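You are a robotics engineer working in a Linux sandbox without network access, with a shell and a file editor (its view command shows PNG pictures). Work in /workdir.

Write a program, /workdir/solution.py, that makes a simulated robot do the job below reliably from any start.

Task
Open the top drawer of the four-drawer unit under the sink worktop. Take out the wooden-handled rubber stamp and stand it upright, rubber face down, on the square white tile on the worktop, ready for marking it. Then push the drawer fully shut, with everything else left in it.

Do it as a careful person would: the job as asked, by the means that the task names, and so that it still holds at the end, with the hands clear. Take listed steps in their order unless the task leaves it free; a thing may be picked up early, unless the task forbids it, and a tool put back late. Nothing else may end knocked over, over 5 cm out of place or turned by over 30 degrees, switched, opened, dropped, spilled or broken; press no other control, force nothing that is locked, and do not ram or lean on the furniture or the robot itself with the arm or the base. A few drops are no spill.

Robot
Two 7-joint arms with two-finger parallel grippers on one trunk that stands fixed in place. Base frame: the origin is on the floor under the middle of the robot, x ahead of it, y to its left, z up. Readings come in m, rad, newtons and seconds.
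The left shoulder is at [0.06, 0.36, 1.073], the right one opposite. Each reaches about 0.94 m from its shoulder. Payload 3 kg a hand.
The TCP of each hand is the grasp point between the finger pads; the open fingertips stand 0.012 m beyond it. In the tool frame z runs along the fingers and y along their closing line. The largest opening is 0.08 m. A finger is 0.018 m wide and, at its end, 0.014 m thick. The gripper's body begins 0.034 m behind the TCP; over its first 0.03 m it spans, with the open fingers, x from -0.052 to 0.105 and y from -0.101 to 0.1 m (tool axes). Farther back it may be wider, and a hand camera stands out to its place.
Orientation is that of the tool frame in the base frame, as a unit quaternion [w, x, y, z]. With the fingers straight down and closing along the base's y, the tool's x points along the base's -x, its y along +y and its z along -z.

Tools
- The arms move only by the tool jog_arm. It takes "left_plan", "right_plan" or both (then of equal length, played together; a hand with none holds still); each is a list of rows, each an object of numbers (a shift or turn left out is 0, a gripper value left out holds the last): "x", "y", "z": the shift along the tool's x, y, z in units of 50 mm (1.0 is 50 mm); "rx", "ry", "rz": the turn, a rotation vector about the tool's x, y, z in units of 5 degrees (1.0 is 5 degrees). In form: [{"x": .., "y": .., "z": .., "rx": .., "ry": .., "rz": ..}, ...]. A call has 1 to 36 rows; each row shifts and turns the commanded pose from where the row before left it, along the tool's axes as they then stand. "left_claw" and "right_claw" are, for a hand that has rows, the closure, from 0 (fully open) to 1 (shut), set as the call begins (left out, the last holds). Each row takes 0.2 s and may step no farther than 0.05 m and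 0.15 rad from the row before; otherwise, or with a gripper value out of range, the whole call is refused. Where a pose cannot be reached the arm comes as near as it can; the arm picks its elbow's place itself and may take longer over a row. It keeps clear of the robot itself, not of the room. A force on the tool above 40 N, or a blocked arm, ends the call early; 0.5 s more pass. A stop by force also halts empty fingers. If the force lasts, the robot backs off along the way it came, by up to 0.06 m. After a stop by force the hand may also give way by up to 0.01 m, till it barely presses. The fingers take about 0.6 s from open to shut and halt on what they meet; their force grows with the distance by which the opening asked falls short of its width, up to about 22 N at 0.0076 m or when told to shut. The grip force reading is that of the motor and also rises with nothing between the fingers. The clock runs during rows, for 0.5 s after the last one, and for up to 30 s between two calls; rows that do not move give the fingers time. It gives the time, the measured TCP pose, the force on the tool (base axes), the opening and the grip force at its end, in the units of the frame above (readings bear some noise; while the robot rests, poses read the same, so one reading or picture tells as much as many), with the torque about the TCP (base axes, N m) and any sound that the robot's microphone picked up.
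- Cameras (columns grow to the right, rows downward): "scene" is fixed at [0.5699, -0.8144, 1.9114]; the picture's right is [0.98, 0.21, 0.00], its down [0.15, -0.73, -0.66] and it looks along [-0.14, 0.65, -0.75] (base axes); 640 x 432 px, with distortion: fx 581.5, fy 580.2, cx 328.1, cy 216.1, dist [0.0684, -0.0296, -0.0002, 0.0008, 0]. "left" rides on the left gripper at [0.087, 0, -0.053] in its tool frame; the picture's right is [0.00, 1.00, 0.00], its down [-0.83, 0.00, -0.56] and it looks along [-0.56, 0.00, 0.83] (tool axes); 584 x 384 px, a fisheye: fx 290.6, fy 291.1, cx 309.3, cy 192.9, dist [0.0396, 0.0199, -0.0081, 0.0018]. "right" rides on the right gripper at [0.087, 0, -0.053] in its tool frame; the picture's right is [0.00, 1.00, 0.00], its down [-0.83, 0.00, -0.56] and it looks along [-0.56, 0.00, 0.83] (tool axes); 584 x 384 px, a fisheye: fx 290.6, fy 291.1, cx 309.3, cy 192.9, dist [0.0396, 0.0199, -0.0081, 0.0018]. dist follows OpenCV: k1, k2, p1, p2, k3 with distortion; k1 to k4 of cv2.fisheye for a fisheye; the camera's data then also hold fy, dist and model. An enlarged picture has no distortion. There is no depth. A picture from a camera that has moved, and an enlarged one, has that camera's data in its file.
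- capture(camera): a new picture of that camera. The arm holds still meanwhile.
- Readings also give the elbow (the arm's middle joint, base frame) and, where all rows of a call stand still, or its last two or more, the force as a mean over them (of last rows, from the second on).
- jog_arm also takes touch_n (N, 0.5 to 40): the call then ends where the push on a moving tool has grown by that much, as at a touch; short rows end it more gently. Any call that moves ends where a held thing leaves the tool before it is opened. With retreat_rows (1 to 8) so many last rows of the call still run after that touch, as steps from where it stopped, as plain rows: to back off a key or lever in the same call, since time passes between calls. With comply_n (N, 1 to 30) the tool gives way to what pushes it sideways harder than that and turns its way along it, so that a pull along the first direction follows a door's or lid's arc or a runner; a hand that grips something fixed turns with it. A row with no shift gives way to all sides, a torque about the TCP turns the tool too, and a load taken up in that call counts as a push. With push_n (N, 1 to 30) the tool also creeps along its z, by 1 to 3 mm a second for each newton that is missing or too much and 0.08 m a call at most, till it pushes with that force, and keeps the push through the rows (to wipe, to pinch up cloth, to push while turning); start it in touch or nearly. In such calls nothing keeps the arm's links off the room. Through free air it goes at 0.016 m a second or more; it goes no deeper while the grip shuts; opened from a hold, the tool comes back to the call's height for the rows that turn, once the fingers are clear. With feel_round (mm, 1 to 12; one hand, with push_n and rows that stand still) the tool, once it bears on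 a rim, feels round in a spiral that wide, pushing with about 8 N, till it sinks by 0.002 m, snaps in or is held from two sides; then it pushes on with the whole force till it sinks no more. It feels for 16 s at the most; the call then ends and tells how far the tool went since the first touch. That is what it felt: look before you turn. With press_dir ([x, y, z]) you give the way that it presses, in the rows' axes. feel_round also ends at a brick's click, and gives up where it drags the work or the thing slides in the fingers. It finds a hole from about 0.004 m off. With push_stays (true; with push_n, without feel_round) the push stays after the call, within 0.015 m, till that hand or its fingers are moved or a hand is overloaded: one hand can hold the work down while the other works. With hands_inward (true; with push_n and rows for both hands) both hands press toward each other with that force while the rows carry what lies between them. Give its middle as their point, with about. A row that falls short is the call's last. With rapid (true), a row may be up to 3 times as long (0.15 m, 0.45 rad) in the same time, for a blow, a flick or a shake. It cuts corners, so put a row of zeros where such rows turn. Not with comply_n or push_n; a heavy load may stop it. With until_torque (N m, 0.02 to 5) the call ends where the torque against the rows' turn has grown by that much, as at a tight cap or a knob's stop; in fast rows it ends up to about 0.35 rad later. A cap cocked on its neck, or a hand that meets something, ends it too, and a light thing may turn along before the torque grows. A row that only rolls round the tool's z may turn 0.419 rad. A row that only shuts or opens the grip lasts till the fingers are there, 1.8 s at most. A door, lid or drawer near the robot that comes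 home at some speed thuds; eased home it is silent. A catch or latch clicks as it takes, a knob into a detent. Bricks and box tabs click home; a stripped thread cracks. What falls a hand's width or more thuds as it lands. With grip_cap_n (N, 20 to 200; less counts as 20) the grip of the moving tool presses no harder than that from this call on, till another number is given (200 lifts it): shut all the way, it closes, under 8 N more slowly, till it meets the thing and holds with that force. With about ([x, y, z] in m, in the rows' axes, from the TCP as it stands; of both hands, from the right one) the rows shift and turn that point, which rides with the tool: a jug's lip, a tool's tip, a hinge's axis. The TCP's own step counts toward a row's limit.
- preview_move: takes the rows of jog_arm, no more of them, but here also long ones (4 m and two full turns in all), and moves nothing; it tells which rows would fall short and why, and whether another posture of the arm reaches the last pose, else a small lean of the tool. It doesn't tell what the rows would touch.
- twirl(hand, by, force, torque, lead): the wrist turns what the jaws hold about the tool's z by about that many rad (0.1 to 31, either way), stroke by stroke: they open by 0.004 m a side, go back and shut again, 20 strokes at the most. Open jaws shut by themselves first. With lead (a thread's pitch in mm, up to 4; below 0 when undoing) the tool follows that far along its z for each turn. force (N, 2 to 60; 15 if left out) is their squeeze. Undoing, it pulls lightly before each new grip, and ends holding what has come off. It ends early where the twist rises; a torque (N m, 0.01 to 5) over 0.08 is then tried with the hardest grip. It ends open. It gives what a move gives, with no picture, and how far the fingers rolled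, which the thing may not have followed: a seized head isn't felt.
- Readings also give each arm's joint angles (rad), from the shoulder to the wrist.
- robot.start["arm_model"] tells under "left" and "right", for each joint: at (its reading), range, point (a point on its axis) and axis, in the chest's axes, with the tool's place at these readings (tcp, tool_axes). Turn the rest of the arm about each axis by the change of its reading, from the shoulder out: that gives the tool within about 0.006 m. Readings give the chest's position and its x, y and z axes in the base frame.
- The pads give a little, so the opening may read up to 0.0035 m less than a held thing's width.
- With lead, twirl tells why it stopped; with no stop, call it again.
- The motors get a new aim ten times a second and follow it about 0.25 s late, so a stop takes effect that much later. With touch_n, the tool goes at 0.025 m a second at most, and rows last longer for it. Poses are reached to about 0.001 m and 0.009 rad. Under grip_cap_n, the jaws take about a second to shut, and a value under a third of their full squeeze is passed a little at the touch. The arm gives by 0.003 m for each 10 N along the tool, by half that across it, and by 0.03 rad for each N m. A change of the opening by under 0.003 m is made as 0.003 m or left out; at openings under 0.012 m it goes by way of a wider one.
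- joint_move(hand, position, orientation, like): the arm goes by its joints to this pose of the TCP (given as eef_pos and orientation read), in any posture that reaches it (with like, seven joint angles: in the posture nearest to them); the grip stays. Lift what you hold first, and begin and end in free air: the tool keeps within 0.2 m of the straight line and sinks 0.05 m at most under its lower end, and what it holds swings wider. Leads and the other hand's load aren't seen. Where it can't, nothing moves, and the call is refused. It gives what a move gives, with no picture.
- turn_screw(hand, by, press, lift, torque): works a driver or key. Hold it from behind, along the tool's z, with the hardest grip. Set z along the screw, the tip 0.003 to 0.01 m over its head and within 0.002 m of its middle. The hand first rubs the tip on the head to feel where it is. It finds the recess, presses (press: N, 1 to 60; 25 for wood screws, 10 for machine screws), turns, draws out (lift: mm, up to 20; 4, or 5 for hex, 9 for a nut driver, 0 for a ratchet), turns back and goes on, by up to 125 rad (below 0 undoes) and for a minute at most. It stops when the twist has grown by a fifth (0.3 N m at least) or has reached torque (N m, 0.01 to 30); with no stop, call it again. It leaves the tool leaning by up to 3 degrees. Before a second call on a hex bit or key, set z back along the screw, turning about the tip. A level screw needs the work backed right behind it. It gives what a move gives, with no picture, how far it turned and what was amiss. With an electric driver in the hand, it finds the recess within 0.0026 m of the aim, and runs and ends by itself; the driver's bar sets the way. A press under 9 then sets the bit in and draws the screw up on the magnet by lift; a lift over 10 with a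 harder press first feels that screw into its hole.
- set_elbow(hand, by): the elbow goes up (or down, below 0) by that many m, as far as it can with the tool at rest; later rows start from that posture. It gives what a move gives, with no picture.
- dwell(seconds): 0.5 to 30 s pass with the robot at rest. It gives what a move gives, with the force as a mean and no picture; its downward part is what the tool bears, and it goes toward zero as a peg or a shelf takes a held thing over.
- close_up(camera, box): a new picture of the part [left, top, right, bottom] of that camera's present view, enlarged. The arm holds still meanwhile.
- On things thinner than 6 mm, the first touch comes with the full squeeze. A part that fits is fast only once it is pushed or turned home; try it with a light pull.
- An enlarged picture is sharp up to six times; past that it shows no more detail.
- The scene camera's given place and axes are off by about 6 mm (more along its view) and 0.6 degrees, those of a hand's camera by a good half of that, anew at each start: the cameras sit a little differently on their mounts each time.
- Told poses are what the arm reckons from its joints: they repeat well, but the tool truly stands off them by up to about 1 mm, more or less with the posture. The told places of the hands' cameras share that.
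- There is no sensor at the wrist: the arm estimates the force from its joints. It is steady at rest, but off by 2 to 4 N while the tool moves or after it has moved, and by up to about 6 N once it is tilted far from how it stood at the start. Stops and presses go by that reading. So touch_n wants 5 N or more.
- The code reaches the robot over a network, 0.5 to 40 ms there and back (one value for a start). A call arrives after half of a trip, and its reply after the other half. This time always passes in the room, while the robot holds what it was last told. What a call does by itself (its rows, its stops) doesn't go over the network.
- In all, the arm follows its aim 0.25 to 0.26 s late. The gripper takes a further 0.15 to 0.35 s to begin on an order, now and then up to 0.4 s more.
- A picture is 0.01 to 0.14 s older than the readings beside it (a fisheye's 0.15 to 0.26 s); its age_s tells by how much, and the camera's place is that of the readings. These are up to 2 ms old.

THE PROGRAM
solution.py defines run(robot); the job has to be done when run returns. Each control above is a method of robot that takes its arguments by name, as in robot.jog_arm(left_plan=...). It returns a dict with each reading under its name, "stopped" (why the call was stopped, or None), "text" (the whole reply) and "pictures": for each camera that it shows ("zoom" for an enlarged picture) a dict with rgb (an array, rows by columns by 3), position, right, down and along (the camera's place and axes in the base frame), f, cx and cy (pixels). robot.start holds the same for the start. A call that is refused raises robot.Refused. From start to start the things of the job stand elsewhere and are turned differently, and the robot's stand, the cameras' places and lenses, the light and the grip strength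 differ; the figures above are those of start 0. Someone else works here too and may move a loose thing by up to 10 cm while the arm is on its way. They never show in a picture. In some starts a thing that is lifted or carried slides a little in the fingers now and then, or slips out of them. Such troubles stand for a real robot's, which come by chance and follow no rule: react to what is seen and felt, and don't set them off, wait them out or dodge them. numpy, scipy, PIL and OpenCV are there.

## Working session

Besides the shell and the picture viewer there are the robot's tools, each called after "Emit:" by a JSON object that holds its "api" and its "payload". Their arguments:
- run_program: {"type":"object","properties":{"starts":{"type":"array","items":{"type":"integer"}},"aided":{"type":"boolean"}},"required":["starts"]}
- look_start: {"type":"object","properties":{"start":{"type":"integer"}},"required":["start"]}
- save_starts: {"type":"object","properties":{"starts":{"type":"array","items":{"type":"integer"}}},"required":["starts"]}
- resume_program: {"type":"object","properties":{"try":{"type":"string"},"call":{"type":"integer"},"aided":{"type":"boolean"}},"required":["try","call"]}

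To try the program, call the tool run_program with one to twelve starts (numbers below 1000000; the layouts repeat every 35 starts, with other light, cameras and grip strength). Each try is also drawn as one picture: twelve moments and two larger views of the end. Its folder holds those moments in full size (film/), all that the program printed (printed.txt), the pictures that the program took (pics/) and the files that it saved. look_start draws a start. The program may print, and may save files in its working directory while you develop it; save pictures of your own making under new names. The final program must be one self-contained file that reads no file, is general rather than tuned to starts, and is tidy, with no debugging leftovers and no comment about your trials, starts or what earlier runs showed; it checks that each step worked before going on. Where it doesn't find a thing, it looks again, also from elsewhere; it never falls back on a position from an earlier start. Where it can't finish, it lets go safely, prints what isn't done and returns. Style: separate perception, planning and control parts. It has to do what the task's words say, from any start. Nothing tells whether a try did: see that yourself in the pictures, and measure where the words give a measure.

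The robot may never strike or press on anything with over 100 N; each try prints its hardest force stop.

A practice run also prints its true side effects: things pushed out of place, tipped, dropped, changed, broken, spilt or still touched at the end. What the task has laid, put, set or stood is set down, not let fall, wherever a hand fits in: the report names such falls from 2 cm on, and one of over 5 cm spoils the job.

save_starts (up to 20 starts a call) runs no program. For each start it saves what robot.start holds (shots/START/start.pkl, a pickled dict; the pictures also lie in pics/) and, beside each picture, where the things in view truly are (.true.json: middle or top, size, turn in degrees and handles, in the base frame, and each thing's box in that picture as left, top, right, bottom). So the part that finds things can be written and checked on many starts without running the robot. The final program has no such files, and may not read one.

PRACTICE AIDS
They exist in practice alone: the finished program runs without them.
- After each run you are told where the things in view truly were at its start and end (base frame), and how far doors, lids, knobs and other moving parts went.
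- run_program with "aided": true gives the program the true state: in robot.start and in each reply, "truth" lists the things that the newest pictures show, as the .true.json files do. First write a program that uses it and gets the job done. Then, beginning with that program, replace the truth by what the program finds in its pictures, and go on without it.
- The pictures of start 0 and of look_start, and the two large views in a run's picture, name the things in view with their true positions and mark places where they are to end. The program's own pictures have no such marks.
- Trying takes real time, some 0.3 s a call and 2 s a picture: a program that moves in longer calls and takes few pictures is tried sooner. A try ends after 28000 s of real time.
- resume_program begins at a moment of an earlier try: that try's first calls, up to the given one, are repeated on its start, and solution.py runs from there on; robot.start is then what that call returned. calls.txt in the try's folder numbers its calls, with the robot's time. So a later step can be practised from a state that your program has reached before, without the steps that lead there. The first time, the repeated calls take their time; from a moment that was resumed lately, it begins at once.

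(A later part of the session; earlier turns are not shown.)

```bash
cd /workdir/dev && cat src/c2_drawer.py
```

```text
    # ---- the drawer ----

    def handle_pose(self, hold, opening, pitched):
        """The tool pose that holds the handle with the drawer open by so much.

        The worktop's edge allows only a level hand on the shut drawer. Farther out the hand
        may be pitched about the bar, which keeps it off the robot's own platform.
        """
        level = np.array([[0.0, 0.0, 1.0], [hold.side, 0.0, 0.0], [0.0, hold.side, 0.0]])
        axes = rotation([0.0, max(hold.pitch * pitched, 0.08), 0.0]) @ about_z(hold.yaw) @ level
        grip = np.array([-opening, hold.along, BAR_Z])
        return self.room.counter.times(Pose(grip - PAD_AHEAD * axes[:, 2], axes))

    def handle_approach(self, hold, opening):
        """The poses from free air down to the handle."""
        grip = self.handle_pose(hold, opening, opening > ROLL_OPENING)
        back = grip.shifted(-np.interp(opening, (0.0, 0.1), (0.065, 0.035)) * grip.R[:, 2])
        above = back.shifted(np.interp(opening, (0.0, 0.15), (0.2, 0.11)) * UP)
        return [above, above.toward(back, 0.5), back, grip]

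    @staticmethod
    def legs(first, last):
        """A stroke's straight parts: (from, to, whether the hand is pitched)."""
        if (first > ROLL_OPENING) == (last > ROLL_OPENING):
            return [(first, last, first > ROLL_OPENING)]
        return [(first, ROLL_OPENING, first > ROLL_OPENING), (ROLL_OPENING, last, last > ROLL_OPENING)]

    def stroke_poses(self, hold, first, last):
        """(opening, pose) all the way from the entry, through the slide, back to free air."""
        return [*((first, pose) for pose in self.handle_approach(hold, first)[:-1]),
                *((opening, self.handle_pose(hold, opening, pitched))
                  for begin, end, pitched in self.legs(first, last) for opening in np.linspace(begin, end, 4)),
                *((last, pose) for pose in self.handle_approach(hold, last)[-2::-1])]

    def widest_opening(self):
        """How far the drawer can come out without nearing the robot's platform."""
        corners = np.vstack([box_corners(DRAWER_PANEL), box_corners(DRAWER_HANDLE)])
        spare = self.room.counter.out(corners)[:, 0].min() - ROBOT_BODY[0][1][0] - 0.04
        return min(spare / self.room.counter.R[0, 0], 0.42)

    def strokes(self, lasts):
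        """The ways to slide the drawer to one of these openings, the best first. The first is wished."""
        found, first = [], self.room.opening
        seeds = [[1.0, 0.7, -0.1, 2.0, -2.0, 1.2, roll] for roll in (1.3, -1.7)]
        for hand, last in itertools.product(HANDS, lasts):
            if last > self.widest_opening():
                continue
            holds = [Hold(hand, *choice) for choice in itertools.product(
                (1, -1), (0.0, 0.22, -0.22, 0.44, -0.44), (0.0, 0.045, -0.045), (0.0, 0.5, 0.8))]
            stages = list(zip(*(self.stroke_poses(hold, first, last) for hold in holds)))
            q, freedom = self.arms[hand].settle([pose for _, pose in stages[3]], seeds)
            for stage in stages[2::-1]:
                q, _ = self.arms[hand].solve([pose for _, pose in stage], q)
            paths = Candidates(self, hand, q, freedom > 0)
            for stage in stages:
                paths.step([pose for _, pose in stage], "handle", self.room.opened(stage[0][0]))
            for i, (hold, risk) in enumerate(zip(holds, paths.costs(0.016))):
                cost = risk + 0.4 * abs(hold.yaw) + 2 * abs(hold.along) + 0.2 * hold.pitch + 30 * abs(last - lasts[0])
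                found.append(Stroke(cost, hold, first, last, Target(stages[0][i][1], q[i])))
        return best_first(found)

    # ---- the stamp ----

    def picks(self, hand, grips, margin=MARGIN):
        """The ways this hand can come down to one of the grips, the best first."""
        found = []
        for gap in {grip.gap for grip in grips}:
            alike = [grip for grip in grips if grip.gap == gap]
            clear = self.hand_clearance([grip.pose for grip in alike], gap, "stamp") > margin
            alike = list(itertools.compress(alike, clear))
            if not alike:
                continue
            q, freedom = self.arms[hand].settle([grip.pose for grip in alike])
            paths = Candidates(self, hand, q, freedom > 0, margin)
            rise = max(CARRY_Z + KNOB_MIDDLE[2] - alike[0].pose.p[2], 0.1)
            for height in (0.0, 0.015, 0.035, HOVER, (HOVER + rise) / 2, rise):
                entries = [over(grip.pose, height) for grip in alike]
                paths.step(entries, "stamp", gap=gap)
            found += [Pick(risk + grip.cost + 2 * self.failures_near(grip.pose), hand, grip, Target(entry, posture))
                      for risk, grip, entry, posture in zip(paths.costs(0.02), alike, entries, paths.q)]
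        return best_first(found)

    def failures_near(self, pose):
        return sum(np.linalg.norm(pose.p - other.p) < 0.012 and abs(pose.R[:, 1] @ other.R[:, 1]) > 0.95
                   for other in self.shunned)

    def carries(self, hand, begin, grip, goal):
        """Paths that take the gripped stamp from a target to hover level over a goal, the best first."""
        foot = grip.held.times(footing(UP if goal.upright else begin.pose.R[2] @ grip.held.R))
        righted = rotation(turn_between(begin.pose.R @ foot.R[:, 2], UP)) @ begin.pose.R
        turns = np.radians(15) * np.arange(24) if goal.knob is None else [goal.knob - heading(righted @ foot.R[:, 0])]
        routes, wishes = [], []
        for turn, laps, height in itertools.product(turns, (0, 1, -1), (0.0, 0.04, 0.09)):
            axes = about_z(turn) @ righted
            swing = turn_between(begin.pose.R[:, 2], axes[:, 2])
            roll = heading((rotation(swing) @ begin.pose.R).T @ axes[:, 0]) + 2 * np.pi * laps
            if abs(roll) > 4:
                continue
            end = Pose(goal.point - axes @ foot.p, axes)
            level = max(end.p[2] + CARRY_Z - goal.point[2], CARRY_Z + KNOB_MIDDLE[2]) + height
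            first, last = np.r_[begin.pose.p[:2], level], np.r_[end.p[:2], level]
            across = [Pose(first + share * (last - first), rotation(share * swing) @ begin.pose.R @ about_z(share * roll))
                      for share in np.linspace(0, 1, 9)]
            routes.append([*across, end.shifted(HOVER * UP), end.shifted(0.03 * UP), end])
            wishes.append(0.1 * abs(roll) + 0.1 * np.linalg.norm(swing) + 4 * height)
        paths = Candidates(self, hand, np.tile(begin.q, (len(routes), 1)),
                           self.hand_clearance([route[-1] for route in routes], grip.gap, "stamp") > MARGIN)
        for number, stage in enumerate(zip(*routes)):
            paths.step(stage, "stamp", gap=grip.gap, held=grip.held if number < len(routes[0]) - 2 else None)
        return best_first([(risk + wish, route[:-2]) for risk, wish, route in zip(paths.costs(0.03), wishes, routes)])

    def lookout(self, hand, held, tile):
        """A pose near the present one where the held stamp hides little of the tile; or None."""
        here = self.here(hand)
        raised = here.pose.shifted(0.04 * UP)
        eye, ray = raised.out(self.state.camera_on_tool[hand].p), raised.R @ [-0.3, 0.0, 1.0]
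        pose = raised.shifted(tile.p - eye - ray * (tile.p[2] - eye[2]) / min(ray[2], -0.5))
        path = Candidates(self, hand, [here.q], [self.room.level_under(pose.p, tile) is not None])
        for share in (0.5, 1.0):
            path.step([here.pose.toward(pose, share)], "stamp", held=held)
        return pose if path.alive[0] else None

    def transfers(self, stamp, goals):
        """(pick, goal) pairs by which an arm can stand the stamp at one of the goals, the best first."""
        grips = list(knob_grips(stamp))
        picks = {hand: self.picks(hand, grips, MARGIN if stamp.R[2, 2] > 0.9 else MARGIN / 2) for hand in HANDS}
        for goal in goals:
            found = []
            for hand in filter(picks.get, HANDS):
                at_goal = self.picks(hand, list(knob_grips(level_pose(*goal.point, 0.0))))
                extra = {pick.grip.style: pick.cost for pick in reversed(at_goal)}
                found += [(pick.cost + extra.get(pick.grip.style, np.inf), pick) for pick in picks[hand]]
            for _, pick in best_first(found)[:24]:
                if self.carries(pick.hand, pick.entry, pick.grip, goal):
                    yield pick, goal

    def fetches(self, stamp, tile):
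        """(pick, goal) pairs by which an arm can lay a fallen stamp where it can be stood up from."""
        grips = list(pinch_grips(stamp))
        picks = best_first(pick for hand in HANDS for pick in self.picks(hand, grips, MARGIN / 2))[:30]
        goals = picks and (self.layings(stamp, self.resting_places(tile)) or self.layings(stamp, [tile.p]))
        for pick, goal in itertools.product(picks, goals):
            if self.carries(pick.hand, pick.entry, pick.grip, goal):
                yield pick, goal

    def layings(self, stamp, points):
        """Goals at these points for the fallen stamp, the best first.

        From each, even if it is laid a little askew, an arm can take it by the knob and stand it up.
        """
        knobs = np.radians(15) * np.arange(24)
        grips = list(knob_grips(footing(stamp.R[2]).inverse()))
        found = []
        for point, hand in itertools.product(points, HANDS):
            placed = [grip._replace(style=number, pose=level_pose(*point, knob).times(grip.pose))
                      for number, knob in enumerate(knobs) for grip in grips]
            best = {pick.grip.style: pick for pick in reversed(self.picks(hand, placed, MARGIN / 2))}
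            costs = [best[number].cost if number in best else np.inf for number in range(len(knobs))]
            worst = ndimage.maximum_filter1d(costs, 3, mode="wrap")
            found += [(worst[number], pick, point) for number, pick in best.items()]
        goals = (Goal(point, False, knobs[pick.grip.style]) for _, pick, point in best_first(found)
                 if self.carries(pick.hand, pick.entry, pick.grip, Goal(point)))
        return list(itertools.islice(goals, 8))

    def resting_places(self, tile):
        """Free points of the worktop to stand the stamp on between two grips, the roomiest first."""
        xs, ys = np.meshgrid(np.arange(0.06, 0.2, 0.02), np.arange(WORKTOP_END + 0.08, SINK_RIM - 0.08, 0.02))
        local = np.stack([xs.ravel(), ys.ravel(), np.full(xs.size, WORKTOP_Z)], 1)
        points = self.room.counter.out(local)
        room = np.minimum(self.room.clutter.distance(local + 0.03 * UP), np.linalg.norm(points - tile.p, axis=1) - 0.07)
        chosen = []
        for i in np.argsort(0.3 * local[:, 0] + 0.1 * np.abs(local[:, 1]) - np.minimum(room, 0.13)):
            if room[i] > 0.045 and all(np.linalg.norm(points[i] - point) > 0.07 for point in chosen):
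                chosen.append(points[i])
        return chosen[:4]


def best_first(options):
    """The options whose cost, their first item, is finite; the cheapest first."""
    return sorted((option for option in options if np.isfinite(option[0])), key=lambda option: option[0])
```

```bash
cd /workdir/dev && cat src/d1_driver.py src/d2_job.py
```

```text
# ======================================================================================
# Control
# ======================================================================================

class Driver:
    """The robot's calls, and its latest readings."""

    def __init__(self, robot):
        self.robot = robot
        self.readings = dict(robot.start)
        self.mounts = {hand: np.zeros(6) for hand in HANDS}
        self.camera_on_tool = {
            hand: self.tool(hand).inverse().times(self.view(hand, robot.start["pictures"][hand]).told)
            for hand in HANDS}

    def call(self, name, **arguments):
        try:
            reply = getattr(self.robot, name)(**arguments)
        except self.robot.Refused as refusal:
            raise Failure(f"{name} was refused: {refusal}") from None
        self.readings.update(reply)
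        return reply

    # ---- readings ----

    def tool(self, hand):
        turn = Rotation.from_quat(np.roll(self.readings[f"{hand}_orientation"], -1))
        return Pose(np.array(self.readings[f"{hand}_eef_pos"], float), turn.as_matrix())

    def joints(self, hand):
        return np.array(self.readings[f"{hand}_joint angles"], float)

    def gap(self, hand):
        return self.readings[f"{hand}_finger_gap"]

    def force(self, hand):
        return np.array(self.readings[f"{hand}_force"], float)

    # ---- pictures ----

    def view(self, hand, picture):
        return View(picture, self.tool(hand), self.gap(hand), self.mounts[hand])

    def shoot(self, hand, name, **arguments):
        self.call("dwell", seconds=0.5)     # a picture is older than its readings
        picture, = self.call(name, camera=hand, **arguments)["pictures"].values()
        return self.view(hand, picture)

    def capture(self, hand):
        return self.shoot(hand, "capture")

    def close_up(self, hand, points):
        """An enlarged picture that takes in these points, as far as the camera sees them."""
        lens = self.view(hand, self.robot.start["pictures"][hand])
        lens.told = self.tool(hand).times(self.camera_on_tool[hand])
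        pixels = np.clip(lens.project(points), 0, lens.size)
        half = np.clip(np.ptp(pixels, axis=0).max() / 2 + 6, 45, lens.size.min() / 2)
        middle = np.clip((pixels.min(0) + pixels.max(0)) / 2, half, lens.size - half)
        box = [int(value) for value in (*(middle - half), *(middle + half))]
        return self.shoot(hand, "close_up", box=box)

    # ---- motion ----

    def rows(self, hand, path, longest, widest):
        """Rows of jog_arm through the poses of a path, each with at most that shift and that turn."""
        rows, last = [], self.tool(hand)
        for goal in path:
            begin = last
            length, angle = begin.apart(goal)
            count = max(1, int(np.ceil(max(length / longest, angle / widest))))
            for share in np.arange(1, count + 1) / count:
                pose = begin.toward(goal, share)
                step = last.inverse().times(pose)
                numbers = np.r_[step.p / 0.05, np.degrees(rotation_vector(step.R)) / 5]
                rows.append(dict(zip(("x", "y", "z", "rx", "ry", "rz"), map(float, numbers))))
                last = pose
        return rows

    def in_reach(self, hand, path):
        reply = self.call("preview_move", **{f"{hand}_plan": self.rows(hand, path, 0.1, 0.3)[:36]})
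        return "fall short" not in reply["text"]

    def jog(self, hand, path, speed=0.15, **options):
        """Lead the tool through the poses of a path. Tells why it stopped early, or None."""
        rows = self.rows(hand, path, 0.2 * speed, 0.11)
        for first in range(0, len(rows), 36):
            stopped = self.call("jog_arm", **{f"{hand}_plan": rows[first:first + 36]}, **options)["stopped"]
            if stopped:
                return stopped
        return None

    def check_arrival(self, hand, pose, within):
        length, angle = self.tool(hand).apart(pose)
        if length > within or angle > 0.06:
            raise Failure(f"the {hand} hand ended {1000 * length:.0f} mm and {angle:.2f} rad off its goal")

    def move(self, hand, path, speed=0.15):
        """Like jog, through free air: the tool has to arrive, and a small miss is made good."""
        stopped = self.jog(hand, path, speed)
        if not stopped and 0.002 < self.tool(hand).apart(path[-1])[0] < 0.015:
            stopped = self.jog(hand, path[-1:], 0.04)
        if stopped:
            raise Failure(f"the {hand} hand was stopped: {stopped}")
        self.check_arrival(hand, path[-1], 0.005)

    def swing(self, hand, target):
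        """Go to a target by the joints. Tells whether the robot took the order."""
        quaternion = np.roll(Rotation.from_matrix(target.pose.R).as_quat(), 1)
        try:
            reply = self.call("joint_move", hand=hand, position=target.pose.p.tolist(),
                              orientation=quaternion.tolist(), like=target.q.tolist())
        except Failure:
            return False
        if reply["stopped"]:
            raise Failure(f"the {hand} hand was stopped: {reply['stopped']}")
        self.check_arrival(hand, target.pose, 0.01)
        return True

    def set_gap(self, hand, gap, **options):
        """Open or shut the fingers and wait for them. Tells the gap that they reach."""
        order = {f"{hand}_plan": [{}] * 3, f"{hand}_claw": float(np.clip(1 - gap / MAX_GAP, 0, 1)), **options}
        if self.call("jog_arm", **order)["stopped"]:
            self.call("jog_arm", **order)       # a stop halts the fingers too
        return self.gap(hand)


class Job:
    """The steps of the job. Each looks, acts and checks, and raises Failure with the hands free."""

    OPENINGS = (0.3, 0.27, 0.24)
    # Stations of the camera: distance, azimuth off the middle one, zenith, roll.
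    SURVEY = ((0.4, -0.7, 0.5, 0.6), (0.42, 0.0, 0.65, 0.0), (0.4, 0.7, 0.5, -0.6))
    ALL_ROUND = ((0.28, 1.3, 0.45, -1.0), (0.28, -1.3, 0.45, 1.0), (0.26, 0.0, 0.4, 0.0), (0.26, 0.5, 0.1, 0.0))

    def __init__(self, robot):
        self.driver = Driver(robot)
        self.planner = Planner(robot.start, self.driver)
        self.overviews = [self.driver.view(hand, robot.start["pictures"][hand]) for hand in HANDS]
        self.setbacks = 0           # failed attempts at the present step
        self.handle_seen = False
        self.tile = None
        self.stamp = None           # where it was last seen or left
        self.grip = None            # how it is held, while it is

    @property
    def room(self):
        return self.planner.room

    def attempt(self, step, tries):
        """Do a step, anew after each failure. Tells whether it worked."""
        for self.setbacks in range(tries):
            try:
                step()
                return True
            except Failure as failure:
                print(f"Setback: {failure}.")
        return False

    def options(self, ranked):
        """The best few of some ranked options; after repeated setbacks, others come first."""
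        ranked = iter(ranked)
        put_off = list(itertools.islice(ranked, 3 * (max(self.setbacks - 1, 0) % 3)))
        return itertools.chain(itertools.islice(ranked, 12), put_off)

    # ---- moves through free air ----

    def park(self, hand):
        if self.driver.tool(hand).apart(self.planner.parked[hand].pose)[0] > 0.02:
            if not self.travel(hand, self.planner.parked[hand]):
                raise Failure(f"the {hand} arm finds no way back")

    def travel(self, hand, target, tries=3):
        """Take an arm to a target, if there is a clear way. Tells whether it went."""
        for route in itertools.islice(self.planner.routes(hand, target), 3):
            for number, stop in enumerate(route):
                if not self.driver.swing(hand, stop):
                    break
            else:
                return True
            if number > 0:
                return tries > 1 and self.travel(hand, target, tries - 1)
        return False

    def go(self, hand, target):
        self.park(other_hand(hand))
        return self.travel(hand, target)

    def aim(self, hand, point, *wish):
        """Bring a hand's camera to look at a point. Tells whether it got there."""
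        return any(self.go(hand, target) for target in itertools.islice(self.planner.looks(hand, point, *wish), 6))

    def views_of(self, middle, size, stations):
        """Enlarged pictures of a level patch of the counter frame, from one station after another."""
        counter, half = self.room.counter, np.r_[size, 0.0] / 2
        point, corners = counter.out(middle), counter.out(middle + box_corners((-half, half)))
        for hand in self.planner.nearer_first(point):
            for distance, aside, zenith, roll in stations:
                if self.aim(hand, point, distance, heading(counter.R[:, 0]) + aside, zenith, roll):
                    if self.driver.gap(hand) < MAX_GAP - 0.005:
                        self.driver.set_gap(hand, MAX_GAP)
                    yield self.driver.close_up(hand, corners)

    @staticmethod
    def fan(distance, zenith, asides=(0.0, 0.5, -0.5)):
        return [(distance, aside, zenith, 0.0) for aside in asides]

    # ---- the counter ----

    def survey(self):
        """Find the counter, the tile and whatever else stands on the worktop."""
        driver, planner = self.driver, self.planner
        for hand in HANDS:
            self.travel(hand, planner.home(hand, (-0.3, 0.1, 0.4)[self.setbacks % 3], 0.2 + 0.1 * self.setbacks))
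            self.overviews.append(driver.capture(hand))
        counter = find_counter(self.overviews)
        if counter is None:
            raise Failure("the worktop's corner is not in sight")
        planner.room = Room(counter)
        middle = counter.out([0.15, -0.03, WORKTOP_Z])
        corners = counter.out(box_corners(((-0.03, -0.26, WORKTOP_Z), (0.44, 0.25, WORKTOP_Z))))
        views = []
        for hand in HANDS:
            azimuth = (planner.bearing(hand, middle) + heading(counter.R[:, 0])) / 2 + 0.15 * self.setbacks
            for distance, aside, zenith, roll in self.SURVEY:
                if self.aim(hand, middle, distance, azimuth + aside, zenith, roll):
                    views.append(driver.close_up(hand, corners))
        counter = refine_counter(views, counter) if len(views) >= 3 else None
        if counter is None:
            raise Failure("the worktop's edges are not clear in the pictures")
        self.tile = find_tile(views, counter)
        if self.tile is None:
            raise Failure("the tile is not in sight")
        planner.room = Room(counter, 0.0, Clutter(views, counter, self.tile))

    # ---- the drawer ----

    def measure_opening(self):
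        """See how far the drawer is out. The first sight of the shut one sets the counter's depth."""
        room = self.room
        abouts = sorted(np.arange(0.0, 0.45, 0.09), key=lambda about: abs(about - room.opening))
        stations = self.fan(0.36, 0.35 if room.opening < 0.1 else 0.1)
        for view in self.views_of([-room.opening, 0.0, BAR_Z], (0.12, 0.36), stations):
            for about in (room.opening, *abouts):
                reading = find_opening(view, room.counter, about)
                if reading is not None:
                    if not self.handle_seen and abs(reading) < 0.01:
                        room.counter, reading = room.counter.shifted(-reading * room.counter.R[:, 0]), 0.0
                    room.opening, self.handle_seen = max(reading, 0.0), True
                    return
        raise Failure("the drawer's handle is not in sight")

    def open_drawer(self):
        self.measure_opening()
        if self.room.opening < min(self.OPENINGS) - 0.02:
            self.slide_drawer(self.OPENINGS)
            self.measure_opening()
        if self.room.opening < min(self.OPENINGS) - 0.02:
            raise Failure("the drawer did not come out far enough")

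    def shut_drawer(self):
        self.measure_opening()
        self.slide_drawer((0.0,))
        self.measure_opening()
        if self.room.opening > 0.0025:
            raise Failure(f"the drawer is still {1000 * self.room.opening:.0f} mm out")

    def slide_drawer(self, lasts):
        """Take the handle and slide the drawer to one of these openings."""
        for stroke in self.options(self.planner.strokes(lasts)):
            hold = stroke.hold
            path = [pose for _, pose in self.planner.stroke_poses(hold, stroke.first, stroke.last)]
            if self.go(hold.hand, stroke.entry) and self.driver.in_reach(hold.hand, path[1:]):
                break
        else:
            raise Failure("no arm can slide the drawer")
        self.driver.set_gap(hold.hand, READY_GAP)
        self.driver.move(hold.hand, path[1:3])
        try:
            for _, end, pitched in self.planner.legs(stroke.first, stroke.last):
                self.take_handle(hold, pitched)
                self.slide_leg(hold, end, pitched)
        finally:
            self.driver.set_gap(hold.hand, READY_GAP)
            back, *rest = self.planner.handle_approach(hold, self.room.opening)[-2::-1]
            self.driver.move(hold.hand, [back], 0.06)
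            self.driver.move(hold.hand, rest)

    def take_handle(self, hold, pitched):
        driver, grip = self.driver, self.planner.handle_pose(hold, self.room.opening, pitched)
        if driver.gap(hold.hand) < 0.02:
            if driver.tool(hold.hand).apart(grip)[1] < 0.05:
                return
            driver.set_gap(hold.hand, READY_GAP)
        driver.move(hold.hand, [grip], 0.05)
        if abs(driver.set_gap(hold.hand, 0.0, comply_n=5) - 2 * BAR_RADIUS) > 0.005:
            raise Failure("the fingers missed the handle")

    def slide_leg(self, hold, end, pitched):
        """Slide the held drawer straight to an opening. Home, it is eased in and pressed."""
        driver, planner, hand = self.driver, self.planner, hold.hand

        def slide(opening, speed, **options):
            stopped = driver.jog(hand, [planner.handle_pose(hold, opening, pitched)], speed, **options)
            pads = driver.tool(hand).out([0.0, 0.0, PAD_AHEAD])
            self.room.opening = max(-self.room.counter.into(pads)[0], 0.0)
            return stopped

        if end > 0 or self.room.opening > 0.04:
            stopped = slide(max(end, 0.03), 0.06)
            if stopped or driver.gap(hand) < BAR_RADIUS or abs(self.room.opening - max(end, 0.03)) > 0.015:
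                raise Failure(f"the drawer did not follow the hand ({stopped or 'it slipped or fell short'})")
        if end == 0:
            slide(-0.005, 0.015, touch_n=12 if self.setbacks == 0 else 30)

    # ---- finding the tile and the stamp ----

    def see_tile(self, views):
        """Look for the tile in these views, past the stamp. Tells whether it was found."""
        tile = find_tile(views, self.room.counter, self.tile, [(self.stamp, box) for box in STAMP_BOXES])
        if tile is not None:
            self.tile = tile
        return tile is not None

    def locate_tile(self, views):
        """Find the tile again: in these views, or else with new ones of the whole worktop."""
        more = self.views_of([*np.mean(TILE_PLACES, 0)[:2], WORKTOP_Z], (0.5, 0.5), self.SURVEY)
        while not self.see_tile(views):
            views = [*views, next(more, None)]
            if views[-1] is None:
                raise Failure("the tile is not in sight")

    def search_views(self):
        """Views of the places where the stamp may be, the likeliest first."""
        opening, places = self.room.opening, [([0.2, 0.0, WORKTOP_Z], (0.45, 0.5), self.SURVEY)]
        if opening > 0.1:
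            middle = [(DRAWER_FRONT - opening) / 2, 0.0, DRAWER_FLOOR + 0.015]
            places.insert(0, (middle, (opening - 0.05, 0.33), [*self.fan(0.36, 0.1, [0.35]), *self.SURVEY]))
        if self.stamp is not None:
            x, y, z = self.room.counter.into(self.stamp.p)
            if x > 0 and z > WORKTOP_Z - 0.02:
                places.insert(0, ([x, y, WORKTOP_Z], (0.28, 0.28), self.fan(0.36, 0.5)))
        sources = [self.views_of(*place) for place in places]
        for count in (1, 3):
            for source in sources:
                yield from itertools.islice(source, count)

    def locate_stamp(self):
        """Find the stamp, and measure its pose from several sides. Tells these views, or None."""
        room, dismissed = self.room, []
        for first in self.search_views():
            for sighting in spot_stamp(first, lambda pixel: room.support_at(first, pixel, self.tile), room.screens()):
                place = room.counter.into(sighting.stamp.out(BLOCK_MIDDLE))
                if sum(np.linalg.norm(place - other) < 0.03 for other in dismissed) > (sighting.agreement > 0.7):
                    continue
                views = [first]
                for view in itertools.islice(self.views_of(place, (0.17, 0.17), self.ALL_ROUND), 3):
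                    views.append(view)
                    stamp = measure_stamp(views, sighting, room.screens())
                    if stamp is not None:
                        self.stamp = room.stamp = stamp
                        return views
                dismissed.append(place)
        return None

    # ---- moving the stamp ----

    def stand_stamp(self):
        """Move the stamp till it is seen to stand on the tile."""
        for _ in range(6):
            views = self.locate_stamp()
            if views is None:
                self.widen_drawer()
                continue
            if self.stamp.p[2] > WORKTOP_Z - 0.02:
                self.locate_tile(views)
                if stands_on(self.stamp, self.tile):
                    return
            if not self.move_stamp():
                self.widen_drawer()
        raise Failure("the stamp does not stand on the tile yet")

    def widen_drawer(self):
        wider = [self.room.opening + more for more in (0.1, 0.07, 0.04)]
        if self.room.opening < 0.1 or wider[-1] > self.planner.widest_opening():
            raise Failure("the stamp is out of sight or out of reach")
        self.slide_drawer(wider)
        self.measure_opening()

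    def move_stamp(self):
        """Take the stamp to the tile, or to a place for a better grip. Tells whether an arm could.

        One that has fallen in the drawer, where the hand has little room, is first laid on the worktop.
        """
        stamp, planner, choices = self.stamp, self.planner, []
        if stamp.R[2, 2] > 0.7 or stamp.p[2] > WORKTOP_Z - 0.02:
            others = [place for place in planner.resting_places(self.tile)
                      if np.linalg.norm(place - stamp.p) > 0.04 or stamp.R[2, 2] < 0.9]
            choices.append(planner.transfers(stamp, map(Goal, [self.tile.p, *others])))
        if stamp.R[2, 2] < 0.9:
            choices.append(planner.fetches(stamp, self.tile))
        for pick, goal in itertools.chain(*(itertools.islice(choice, 30) for choice in choices)):
            hand, down = pick.hand, [over(pick.grip.pose, HOVER), pick.grip.pose]
            if self.go(hand, pick.entry) and self.driver.in_reach(hand, down):
                try:
                    self.take_stamp(pick)
                    self.deliver(hand, goal)
                finally:
                    self.set_down(hand)
                    self.let_go(hand, pick.grip.gap)
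                return True
        return False

    def holds_stamp(self, hand):
        """Whether the stamp is still in the fingers. Its pose is brought up to date."""
        if self.grip is not None:
            self.stamp, self.room.stamp = self.driver.tool(hand).times(self.grip.held), None
            if not 0.012 < self.driver.gap(hand) < self.grip.gap - 0.004:
                self.grip = None
        return self.grip is not None

    def check_grip(self, hand):
        if not self.holds_stamp(hand):
            raise Failure("the stamp is not in the fingers")

    def take_stamp(self, pick):
        """Look once more, grip the stamp and lift it."""
        driver, hand, pose = self.driver, pick.hand, pick.grip.pose
        self.planner.shunned.append(pose)       # till it has worked
        driver.move(hand, [over(pose, HOVER)])
        view = driver.close_up(hand, self.stamp.out(box_corners(STAMP_BOXES[1], 0.035)))
        stamp = check_stamp(view, self.stamp, self.room.screens())
        if stamp is None:
            raise Failure("the stamp is not seen where it was")
        pose, self.stamp = Pose(stamp.out(self.stamp.into(pose.p)), pose.R), stamp
        driver.set_gap(hand, pick.grip.gap)
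        driver.move(hand, [over(pose, 0.035)], 0.08)
        driver.jog(hand, [pose], 0.02, touch_n=7)
        driver.check_arrival(hand, pose, 0.004)
        if abs(driver.set_gap(hand, 0.0) - pick.grip.width) > 0.006:
            raise Failure("the fingers missed the stamp")
        self.grip = pick.grip
        self.planner.shunned.pop()
        self.lead(hand, [over(pose, 0.025), over(pose, HOVER), pick.entry.pose], 0.08)

    def lead(self, hand, path, speed):
        """Move the hand with the stamp, which has to stay in it."""
        stopped = self.driver.jog(hand, path, speed)
        self.check_grip(hand)
        if stopped:
            raise Failure(f"the {hand} hand was stopped: {stopped}")
        self.driver.check_arrival(hand, path[-1], 0.008)

    def carry(self, hand, goal):
        """Bring the held stamp to hover over a goal. Tells whether the arm could."""
        for _, path in self.planner.carries(hand, self.planner.here(hand), self.grip, goal)[:6]:
            if self.driver.in_reach(hand, [*path, path[-1].shifted(-HOVER * UP)]):
                self.lead(hand, path, 0.12)
                return True
        return False

    def look_at_grip(self, hand, *also):
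        """See how the stamp sits in the fingers. Tells the view, which takes in other points too."""
        around = self.stamp.out(box_corners(STAMP_BOXES[1], 0.03))
        view = self.driver.close_up(hand, np.vstack([around, *also]))
        self.check_grip(hand)
        self.stamp = check_held(view, self.stamp)
        self.grip = self.grip._replace(held=view.tool.inverse().times(self.stamp))
        return view

    def follow_tile(self, hand):
        """From over the tile's last place, see where it is now; if need be from a step aside."""
        around = self.tile.out(box_corners(((-0.15, -0.15, 0.0), (0.15, 0.15, 0.0))))
        if not self.see_tile([self.look_at_grip(hand, around)]):
            hover, aside = self.driver.tool(hand), self.planner.lookout(hand, self.grip.held, self.tile)
            if aside is not None and self.driver.in_reach(hand, [aside]):
                self.lead(hand, [aside], 0.1)
                self.see_tile([self.look_at_grip(hand, around)])
                self.lead(hand, [hover], 0.1)

    def deliver(self, hand, goal):
        """Bring the held stamp over a goal, or failing that over any free place of the worktop."""
        on_tile = np.array_equal(goal.point, self.tile.p)
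        self.look_at_grip(hand)
        for _ in range(4):
            if not self.carry(hand, goal):
                any(self.carry(hand, Goal(point, False)) for point in self.planner.resting_places(self.tile))
                return
            if on_tile:
                self.follow_tile(hand)
                goal = goal._replace(point=self.tile.p)
            else:
                self.look_at_grip(hand)
            foot = self.stamp.times(footing(UP if goal.upright else self.stamp.R[2]))
            if np.linalg.norm(foot.p - goal.point - HOVER * UP) < 0.01 and foot.R[2, 2] > np.cos(0.12):
                return

    def set_down(self, hand):
        """If the stamp is held, lower it till it bears on what lies under it."""
        touches = 0
        for _ in range(5):
            if not self.holds_stamp(hand) or touches == 2:
                return
            tool, level = self.driver.tool(hand), self.room.level_under(self.stamp.p, self.tile) or DRAWER_FLOOR
            above = self.stamp.out(STAMP_SKIN)[:, 2].min() - level
            if above < (0.004 if touches else -0.01):
                return
            down, speed = (above - 0.02, 0.025) if above > 0.03 else (above + 0.012, 0.006)
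            stopped = self.driver.jog(hand, [tool.shifted(-down * UP)], speed, touch_n=6)
            stuck = tool.apart(self.driver.tool(hand))[0] < 0.003
            touches = (touches * stuck + 1) if stopped else 0

    def let_go(self, hand, gap):
        """Open the fingers and rise clear."""
        if self.holds_stamp(hand):
            self.room.stamp, self.grip = self.stamp, None
        self.driver.set_gap(hand, max(gap, self.driver.gap(hand)))
        tool = self.driver.tool(hand)
        rise = TILE_Z + KNOB_MIDDLE[2] + HOVER - tool.p[2]
        if rise > 0.03:
            self.driver.move(hand, [over(tool, 0.03)], 0.04)
            self.driver.move(hand, [over(tool, height) for height in (min(rise, HOVER), rise)])

    def rest(self):
        for hand in HANDS:
            self.park(hand)


def run(robot):
    job = Job(robot)
    steps = (("find the counter and the tile", job.survey, 3),
             ("open the drawer", job.open_drawer, 4),
             ("stand the stamp on the tile", job.stand_stamp, 8),
             ("shut the drawer", job.shut_drawer, 4),
             ("see that the stamp still stands on the tile", job.stand_stamp, 4))
    for number, (_, step, tries) in enumerate(steps):
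        if not job.attempt(step, tries):
            print("Not done: " + "; ".join(name for name, _, _ in steps[number:]) + ".")
            break
    else:
        print("The stamp stands on the tile and the drawer is shut.")
    job.attempt(job.rest, 2)
```

```bash
cd /workdir/dev && cat src/b1_view.py src/b2_counter.py src/b3_things.py
```

```text
# ======================================================================================
# Perception
# ======================================================================================

class Grid:
    """A level raster in some frame; rows run along its x and columns along its y."""

    def __init__(self, frame, xs, ys, z, step):
        self.frame, self.z, self.step = frame, z, step
        self.x, self.y = np.arange(*xs, step), np.arange(*ys, step)
        self.shape = (len(self.x), len(self.y))

    def local(self, rows, columns):
        rows, columns = np.broadcast_arrays(rows, columns)
        return np.stack([self.x[0] + rows * self.step, self.y[0] + columns * self.step,
                         np.full(rows.shape, self.z)], -1)

    def points(self):
        return self.frame.out(self.local(*np.indices(self.shape)))


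class View:
    """One picture of a hand's camera, with the geometry of its rays.

    mount is the correction to the told camera pose (a shift and a rotation vector in the
    camera's axes). It is shared by all views of that camera.
    """

    def __init__(self, picture, tool, gap, mount):
        self.rgb = np.asarray(picture["rgb"])
        u, _, vt = np.linalg.svd(np.array([picture[k] for k in ("right", "down", "along")], float).T)
        self.told = Pose(np.array(picture["position"], float), u @ vt)
        self.focal = np.array([picture["f"], picture.get("fy", picture["f"])], float)
        self.centre = np.array([picture["cx"], picture["cy"]], float)
        self.fisheye = np.array(picture["dist"], float) if picture.get("model") == "fisheye" else None
        self.tool, self.gap, self.mount = tool, gap, mount
        self.size = np.array(self.rgb.shape[1::-1])

    def camera(self, mount=None):
        mount = self.mount if mount is None else mount
        return self.told.times(Pose(mount[:3], rotation(mount[3:])))

    def _stretch(self, angle):
        return np.polyval([*self.fisheye[::-1], 1.0], angle * angle)

    def project(self, points):
        return self.project_own(self.camera().into(points))

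    def project_own(self, local):
        """Pixels of points given in the camera's own axes."""
        if self.fisheye is None:
            flat = local[..., :2] / np.maximum(local[..., 2:], 1e-3)
        else:
            radius = np.maximum(np.linalg.norm(local[..., :2], axis=-1, keepdims=True), 1e-9)
            angle = np.arctan2(radius, local[..., 2:])
            flat = local[..., :2] / radius * angle * self._stretch(angle)
        return flat * self.focal + self.centre

    def own_rays(self, pixels):
        flat = (np.asarray(pixels, float) - self.centre) / self.focal
        if self.fisheye is None:
            rays = np.concatenate([flat, np.ones_like(flat[..., :1])], -1)
            return rays / np.linalg.norm(rays, axis=-1, keepdims=True)
        angle = radius = np.maximum(np.linalg.norm(flat, axis=-1, keepdims=True), 1e-9)
        for _ in range(8):
            angle = radius / self._stretch(angle)
        return np.concatenate([flat / radius * np.sin(angle), np.cos(angle)], -1)

    def at_height(self, pixels, z, mount=None):
        """Where the rays of these pixels meet a level plane."""
        camera = self.camera(mount)
        rays = self.own_rays(pixels) @ camera.R.T
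        return camera.p + rays * (z - camera.p[2]) / np.minimum(rays[..., 2:], -1e-3)

    def usable(self, hidden=()):
        """Mask of the pixels not covered by the hand itself or by the (frame, box) pairs given."""
        mask = np.ones(self.rgb.shape[:2], np.uint8)
        own = [(self.tool, box) for box in (PALM, *finger_boxes(self.gap))]
        for frame, box in [*own, *hidden]:
            grown = (np.array(box[0]) - 0.003, np.array(box[1]) + 0.003)
            local = self.camera().into(frame.out(box_surface(grown, 0.03)))
            local = local[local[:, 2] > 0.01]
            if len(local) < 3:
                continue
            pixels = np.clip(self.project_own(local), -2e4, 2e4)
            cv2.fillConvexPoly(mask, cv2.convexHull(pixels.astype(np.int32)), 0)
        if self.fisheye is not None:
            rows, columns = np.indices(mask.shape)
            mask[np.hypot(columns - self.centre[0], rows - self.centre[1]) > 1.08 * self.focal[0]] = 0
        return mask

    def sample(self, points, hidden=()):
        """Colours at a raster of points, and where they are really seen."""
        pixels = self.project(points).astype(np.float32)
        colours = cv2.remap(self.rgb.astype(np.float32), pixels, None, cv2.INTER_LINEAR,
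                            borderMode=cv2.BORDER_REPLICATE)
        return colours, cv2.remap(self.usable(hidden), pixels, None, cv2.INTER_NEAREST) > 0


def blur(image, sigma):
    return cv2.GaussianBlur(image.astype(np.float32), (0, 0), sigma)


def shrunk(mask, by):
    return ndimage.minimum_filter(mask, 2 * by + 1)


def turned_raster(image, angle):
    """A raster seen in axes turned by angle about its middle, and the map back to its (column, row)."""
    middle = ((image.shape[1] - 1) / 2, (image.shape[0] - 1) / 2)
    back = cv2.getRotationMatrix2D(middle, np.degrees(angle), 1.0)
    flags = cv2.INTER_LINEAR | cv2.WARP_INVERSE_MAP
    return cv2.warpAffine(image, back, image.shape[1::-1], flags=flags), back


def edge_from(slope, length, before):
    """How well an edge begins at each cell and runs on along the row for so many cells."""
    ahead = cv2.blur(slope, (length, 1), anchor=(0, 0), borderType=cv2.BORDER_CONSTANT)
    behind = cv2.blur(slope, (before, 1), anchor=(before - 1, 0), borderType=cv2.BORDER_CONSTANT)
    return np.maximum(ahead - np.maximum(behind, 0), 0)


def find_counter(views):
    """The counter frame, roughly, from the bright worktop's front right corner; or None."""
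    grid = Grid(level_pose(0, 0, 0, 0), (0.0, 1.4), (-0.7, 0.7), WORKTOP_Z, 0.004)
    slopes, weight = np.zeros((2, *grid.shape), np.float32), np.zeros(grid.shape, np.float32)
    for view in views:
        colours, seen = view.sample(grid.points())
        grey = blur((colours.mean(2) / 255) ** 2, 1.5)
        seen = shrunk(seen, 3)
        slopes += np.gradient(grey) * seen
        weight += seen
    slopes /= np.maximum(weight, 1)
    best = (0.0, None)
    for yaw in np.radians(np.arange(-75, 76, 1.5)):
        c, s = np.cos(yaw), np.sin(yaw)
        inward, back = turned_raster(np.clip((c * slopes[0] + s * slopes[1]) / 0.1, -1, 1), yaw)
        leftward, _ = turned_raster(np.clip((c * slopes[1] - s * slopes[0]) / 0.1, -1, 1), yaw)
        score = edge_from(inward, 110, 40) * edge_from(leftward.T, 70, 40).T
        row, column = np.unravel_index(score.argmax(), score.shape)
        if score[row, column] > best[0]:
            corner = grid.local(*(back @ [column, row, 1])[::-1])
            best = (score[row, column], level_pose(*corner[:2], 0.0, yaw))
    if best[0] < 0.15:
        return None
    return best[1].times(level_pose(0, -WORKTOP_END, 0, 0))


def peak_at(profiles):
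    """Where each row peaks, to a fraction of a cell, and how high."""
    rows = np.arange(len(profiles))
    index = profiles[:, 1:-1].argmax(1) + 1
    before, top, after = (profiles[rows, index + k] for k in (-1, 0, 1))
    return index + np.clip((after - before) / np.maximum(2 * (2 * top - before - after), 1e-6), -1, 1), top


def edge_pixels(view, first, last, outward, reach):
    """Pixels where the brightness drops most, going outward across a line between two points."""
    line = np.linspace(first, last, int(np.linalg.norm(last - first) / 0.002))
    offsets = np.arange(-reach, reach, 0.0005)
    colours, seen = view.sample(line[:, None] + offsets[:, None] * outward)
    grey = ndimage.gaussian_filter(colours.mean(2), (1.5, 2.0))
    index, drop = peak_at(-np.gradient(grey, axis=1))
    found = line + np.interp(index, np.arange(len(offsets)), offsets)[:, None] * outward
    return view.project(found[seen.all(1) & (drop > 2.5)][::4])


def refine_counter(views, counter):
    """Fit the counter frame and the cameras' mounts to the worktop's front and right edges.

    The mounts are changed in place. Tells the frame, or None if the edges do not fit.
    """
    mounts = list({id(view.mount): view.mount for view in views}.values())
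    spread = np.tile([0.004] * 3 + [0.006] * 3, len(mounts))
    corner = np.array([0.0, WORKTOP_END, WORKTOP_Z])
    edges = ((0, corner + [0.0, 0.015, 0.0], corner + [0.0, 0.8, 0.0]),
             (1, corner + [0.015, 0.0, 0.0], corner + [0.45, 0.0, 0.0]))

    def apply(values):
        for mount, part in zip(mounts, values[3:].reshape(-1, 6)):
            mount[:] = part
        return level_pose(values[0], values[1], 0.0, values[2])

    def offsets(values, found):
        frame = apply(values)
        return [frame.into(view.at_height(pixels, WORKTOP_Z))[:, axis] - corner[axis]
                for view, axis, pixels in found]

    def residuals(values, found, scale):
        damped = [scale * np.arcsinh(np.tanh(part / scale / 2) * 2) / (0.0006 * np.sqrt(len(part) / 2))
                  for part in offsets(values, found)]
        return np.concatenate([*damped, values[3:] / spread])

    values = np.r_[counter.p[:2], heading(counter.R[:, 0]), np.concatenate(mounts)]
    for reach, scale in ((0.04, 0.02), (0.015, 0.004), (0.005, 0.0012)):
        frame = apply(values)
        found = [(view, axis, edge_pixels(view, *frame.out([first, last]), -frame.R[:, axis], reach))
                 for view in views for axis, first, last in edges]
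        found = [entry for entry in found if len(entry[2]) >= 8]
        if len({entry[1] for entry in found}) < 2:
            return None
        values = optimize.least_squares(residuals, values, args=(found, scale), x_scale=0.005, max_nfev=12).x
    fitting = [np.mean(np.abs(part) < 0.002) > 0.6 for part in offsets(values, found)]
    DBG.append([np.median(np.abs(part))*1000 for part in offsets(values, found)])
    return apply(values) if sum(fitting) >= 1.5 * len(views) else None

DBG=[]
def find_opening(view, counter, about):
    """How far the drawer is out, from its handle's bright side near that opening; or None."""
    grid = Grid(counter, (-about - 0.06, min(-about + 0.06, 0.02)), (-0.135, 0.135), BAR_Z, 0.0005)
    colours, seen = view.sample(grid.points())
    drop = -np.gradient(blur(np.log(colours.mean(2) + 10), 1.5), axis=0) * shrunk(seen, 4)

    def across(near, far):
        return drop[:, (np.abs(grid.y) >= near) & (np.abs(grid.y) < far)].mean(1)

    middle = across(0.0, 0.06)
    score = np.minimum(middle, 2 * across(0.086, BAR_HALF - 0.003)) - np.maximum(across(0.11, 0.135), 0)
    if score.max() < 0.02:
        return None
    index, _ = peak_at((middle * (np.abs(grid.x - grid.x[score.argmax()]) < 0.002))[None])
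    DBG.append(score.max())
    return BAR_SHINE - grid.local(index[0], 0)[0]


def tile_clues(views, grid, hidden):
    """Layers over the worktop: the brightness slope's direction (two), plainness, and what is seen at all."""
    local = grid.local(*np.indices(grid.shape))
    brink = local[..., :2] < [0.008, WORKTOP_END + 0.008]
    finer = grid.frame.out(grid.local(*np.indices(2 * np.array(grid.shape)) / 2 - 0.25))
    layers, weight = np.zeros((*grid.shape, 3), np.float32), np.zeros((*grid.shape, 1), np.float32)
    for view in views:
        colours, seen = view.sample(finer, hidden)
        colours = cv2.resize(colours, grid.shape[::-1], interpolation=cv2.INTER_AREA)
        seen = (shrunk(seen, 3)[::2, ::2] & (colours.min(2) < 252) & (local[..., 1] < SINK_RIM))[..., None]
        slope = np.dstack(np.gradient(blur(np.log(colours.mean(2) + 10), 0.5)))
        slope -= blur(np.clip(slope, -0.03, 0.03), 3)
        steepness = np.linalg.norm(slope, axis=2)
        plain = (steepness < 0.025) & (colours.min(2) > 0.45 * colours.max(2)) & (colours.max(2) > 50)
        layers += np.dstack([slope / (steepness[..., None] + 0.02), plain]) * seen
        weight += seen
    layers /= np.maximum(weight, 1)
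    # The worktop's own edges are weak proof of a side, whatever the pictures show there.
    layers = np.where(brink.any(2, keepdims=True), np.dstack([0.25 * brink, np.ones(grid.shape)]), layers)
    return np.dstack([layers * (weight > 0), weight > 0]).astype(np.float32)


def find_tile(views, counter, expected=None, hidden=()):
    """The pose of the tile's top; or None. Less proof is asked where it is expected.

    The tile is a plain, pale square that is brighter than what lies just outside its sides.
    """
    grid = Grid(counter, (-0.12, 0.62), (-0.37, 0.37), TILE_Z, 0.002)
    side = round(TILE_SIDE / grid.step)
    clues = tile_clues(views, grid, hidden)
    local = grid.local(*np.indices(grid.shape))
    belief = (box_distance(local, TILE_PLACES) <= 0).astype(np.float32)
    if expected is not None:
        belief *= 1 + 0.6 * (np.linalg.norm(local - counter.into(expected.p), axis=2) < 0.008)
    best = (0.38, None)
    for yaw in np.radians(np.arange(0, 90, 2.0)):
        turned, back = turned_raster(clues, yaw)
        slopes, plain, seen = turned[..., :2] @ about_z(yaw)[:2, :2], turned[..., 2], turned[..., 3]
        inner = (side - 9, side - 9)
        score = turned_raster(belief, yaw)[0] * (cv2.blur(plain, inner) + 0.05) / (cv2.blur(seen, inner) + 0.05)
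        for axis, along in enumerate(((side - 3, 1), (1, side - 3))):
            share, rise = cv2.blur(seen, along), cv2.blur(slopes[..., axis], along)
            for sign in (1, -1):
                edge = np.maximum(sign * rise + 0.04 * (1 - share), 0) / (0.4 + 0.6 * share) + 0.02
                edge = 0.9 * ndimage.maximum_filter1d(edge, 3, axis) + 0.1 * edge
                score *= np.roll(edge, sign * side // 2, axis) ** 0.25
        row, column = np.unravel_index(score.argmax(), score.shape)
        if score[row, column] > best[0]:
            middle = grid.local(*(back @ [column, row, 1])[::-1])
            best = (score[row, column], counter.times(level_pose(*middle, yaw)))
    DBG.append(best[0])
    return best[1]


def bare_worktop(view, grid, tile):
    """Where a view shows the worktop itself or the tile: no outline parts it from the front edge."""
    points = grid.points()
    local = grid.frame.into(points)
    colours, seen = view.sample(points)
    seen &= box_distance(local, WORKTOP) < 1e-6
    slope = np.dstack(np.gradient(blur(np.log(colours.mean(2) + 10), 1.2)))
    steepness = np.linalg.norm(slope - blur(np.clip(slope, -0.02, 0.02), 4), axis=2)
    grain = np.median(steepness[seen]) if seen.any() else 0.0
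    smooth = (steepness < np.clip(2.5 * grain, 0.006, 0.025)) & (colours.min(2) > 0.45 * colours.max(2))
    known_flat = (np.abs(tile.into(points)[..., :2]).max(2) < TILE_SIDE / 2 + 0.015) | (local[..., 0] < 0.015)
    patches, _ = ndimage.label(shrunk(seen & (smooth | known_flat), 4))
    bare = np.isin(patches, patches[(local[..., 0] < 0.03) & (patches > 0)])
    return ndimage.binary_dilation(bare, np.ones((3, 3)), 5) & seen


class Clutter:
    """What stands on the worktop, as columns: all space that no view shows to be empty."""

    STEP = 0.01

    def __init__(self, views, counter, tile):
        grid = Grid(counter, (-0.1, 0.7), (WORKTOP_END - 0.1, SINK_RIM + 0.1), WORKTOP_Z, 0.002)
        self.low = np.array([-0.2, WORKTOP_END - 0.2, WORKTOP_Z])
        cells = self.low + self.STEP * np.moveaxis(np.indices((84, 90, 45)), 0, -1)
        empty = box_distance(cells * [1, 1, 0], ((0.01, WORKTOP_END + 0.01, -1), (0.62, SINK_RIM - 0.01, 1))) > 0
        for view in views:
            eye = counter.into(view.camera().p)
            below = cells[..., 2] < eye[2] - 0.05
            ground = eye + (cells[below] - eye) * (eye[2] - WORKTOP_Z) / (eye[2] - cells[below][:, 2:])
            index = (ground[:, :2] - [grid.x[0], grid.y[0]]) / grid.step
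            empty[below] |= ndimage.map_coordinates(bare_worktop(view, grid, tile), index.T, order=0)
        filled = np.cumprod(~empty, axis=2).astype(bool)
        self.height = self.STEP * filled.sum(2)
        filled[..., 0] = False
        self.distances = ndimage.distance_transform_edt(~filled) * self.STEP

    def distance(self, local):
        """Distance from points of the counter frame to the clutter."""
        index = np.moveaxis((local - self.low) / self.STEP, -1, 0)
        return ndimage.map_coordinates(self.distances, index, order=1, cval=1.0) - self.STEP
```

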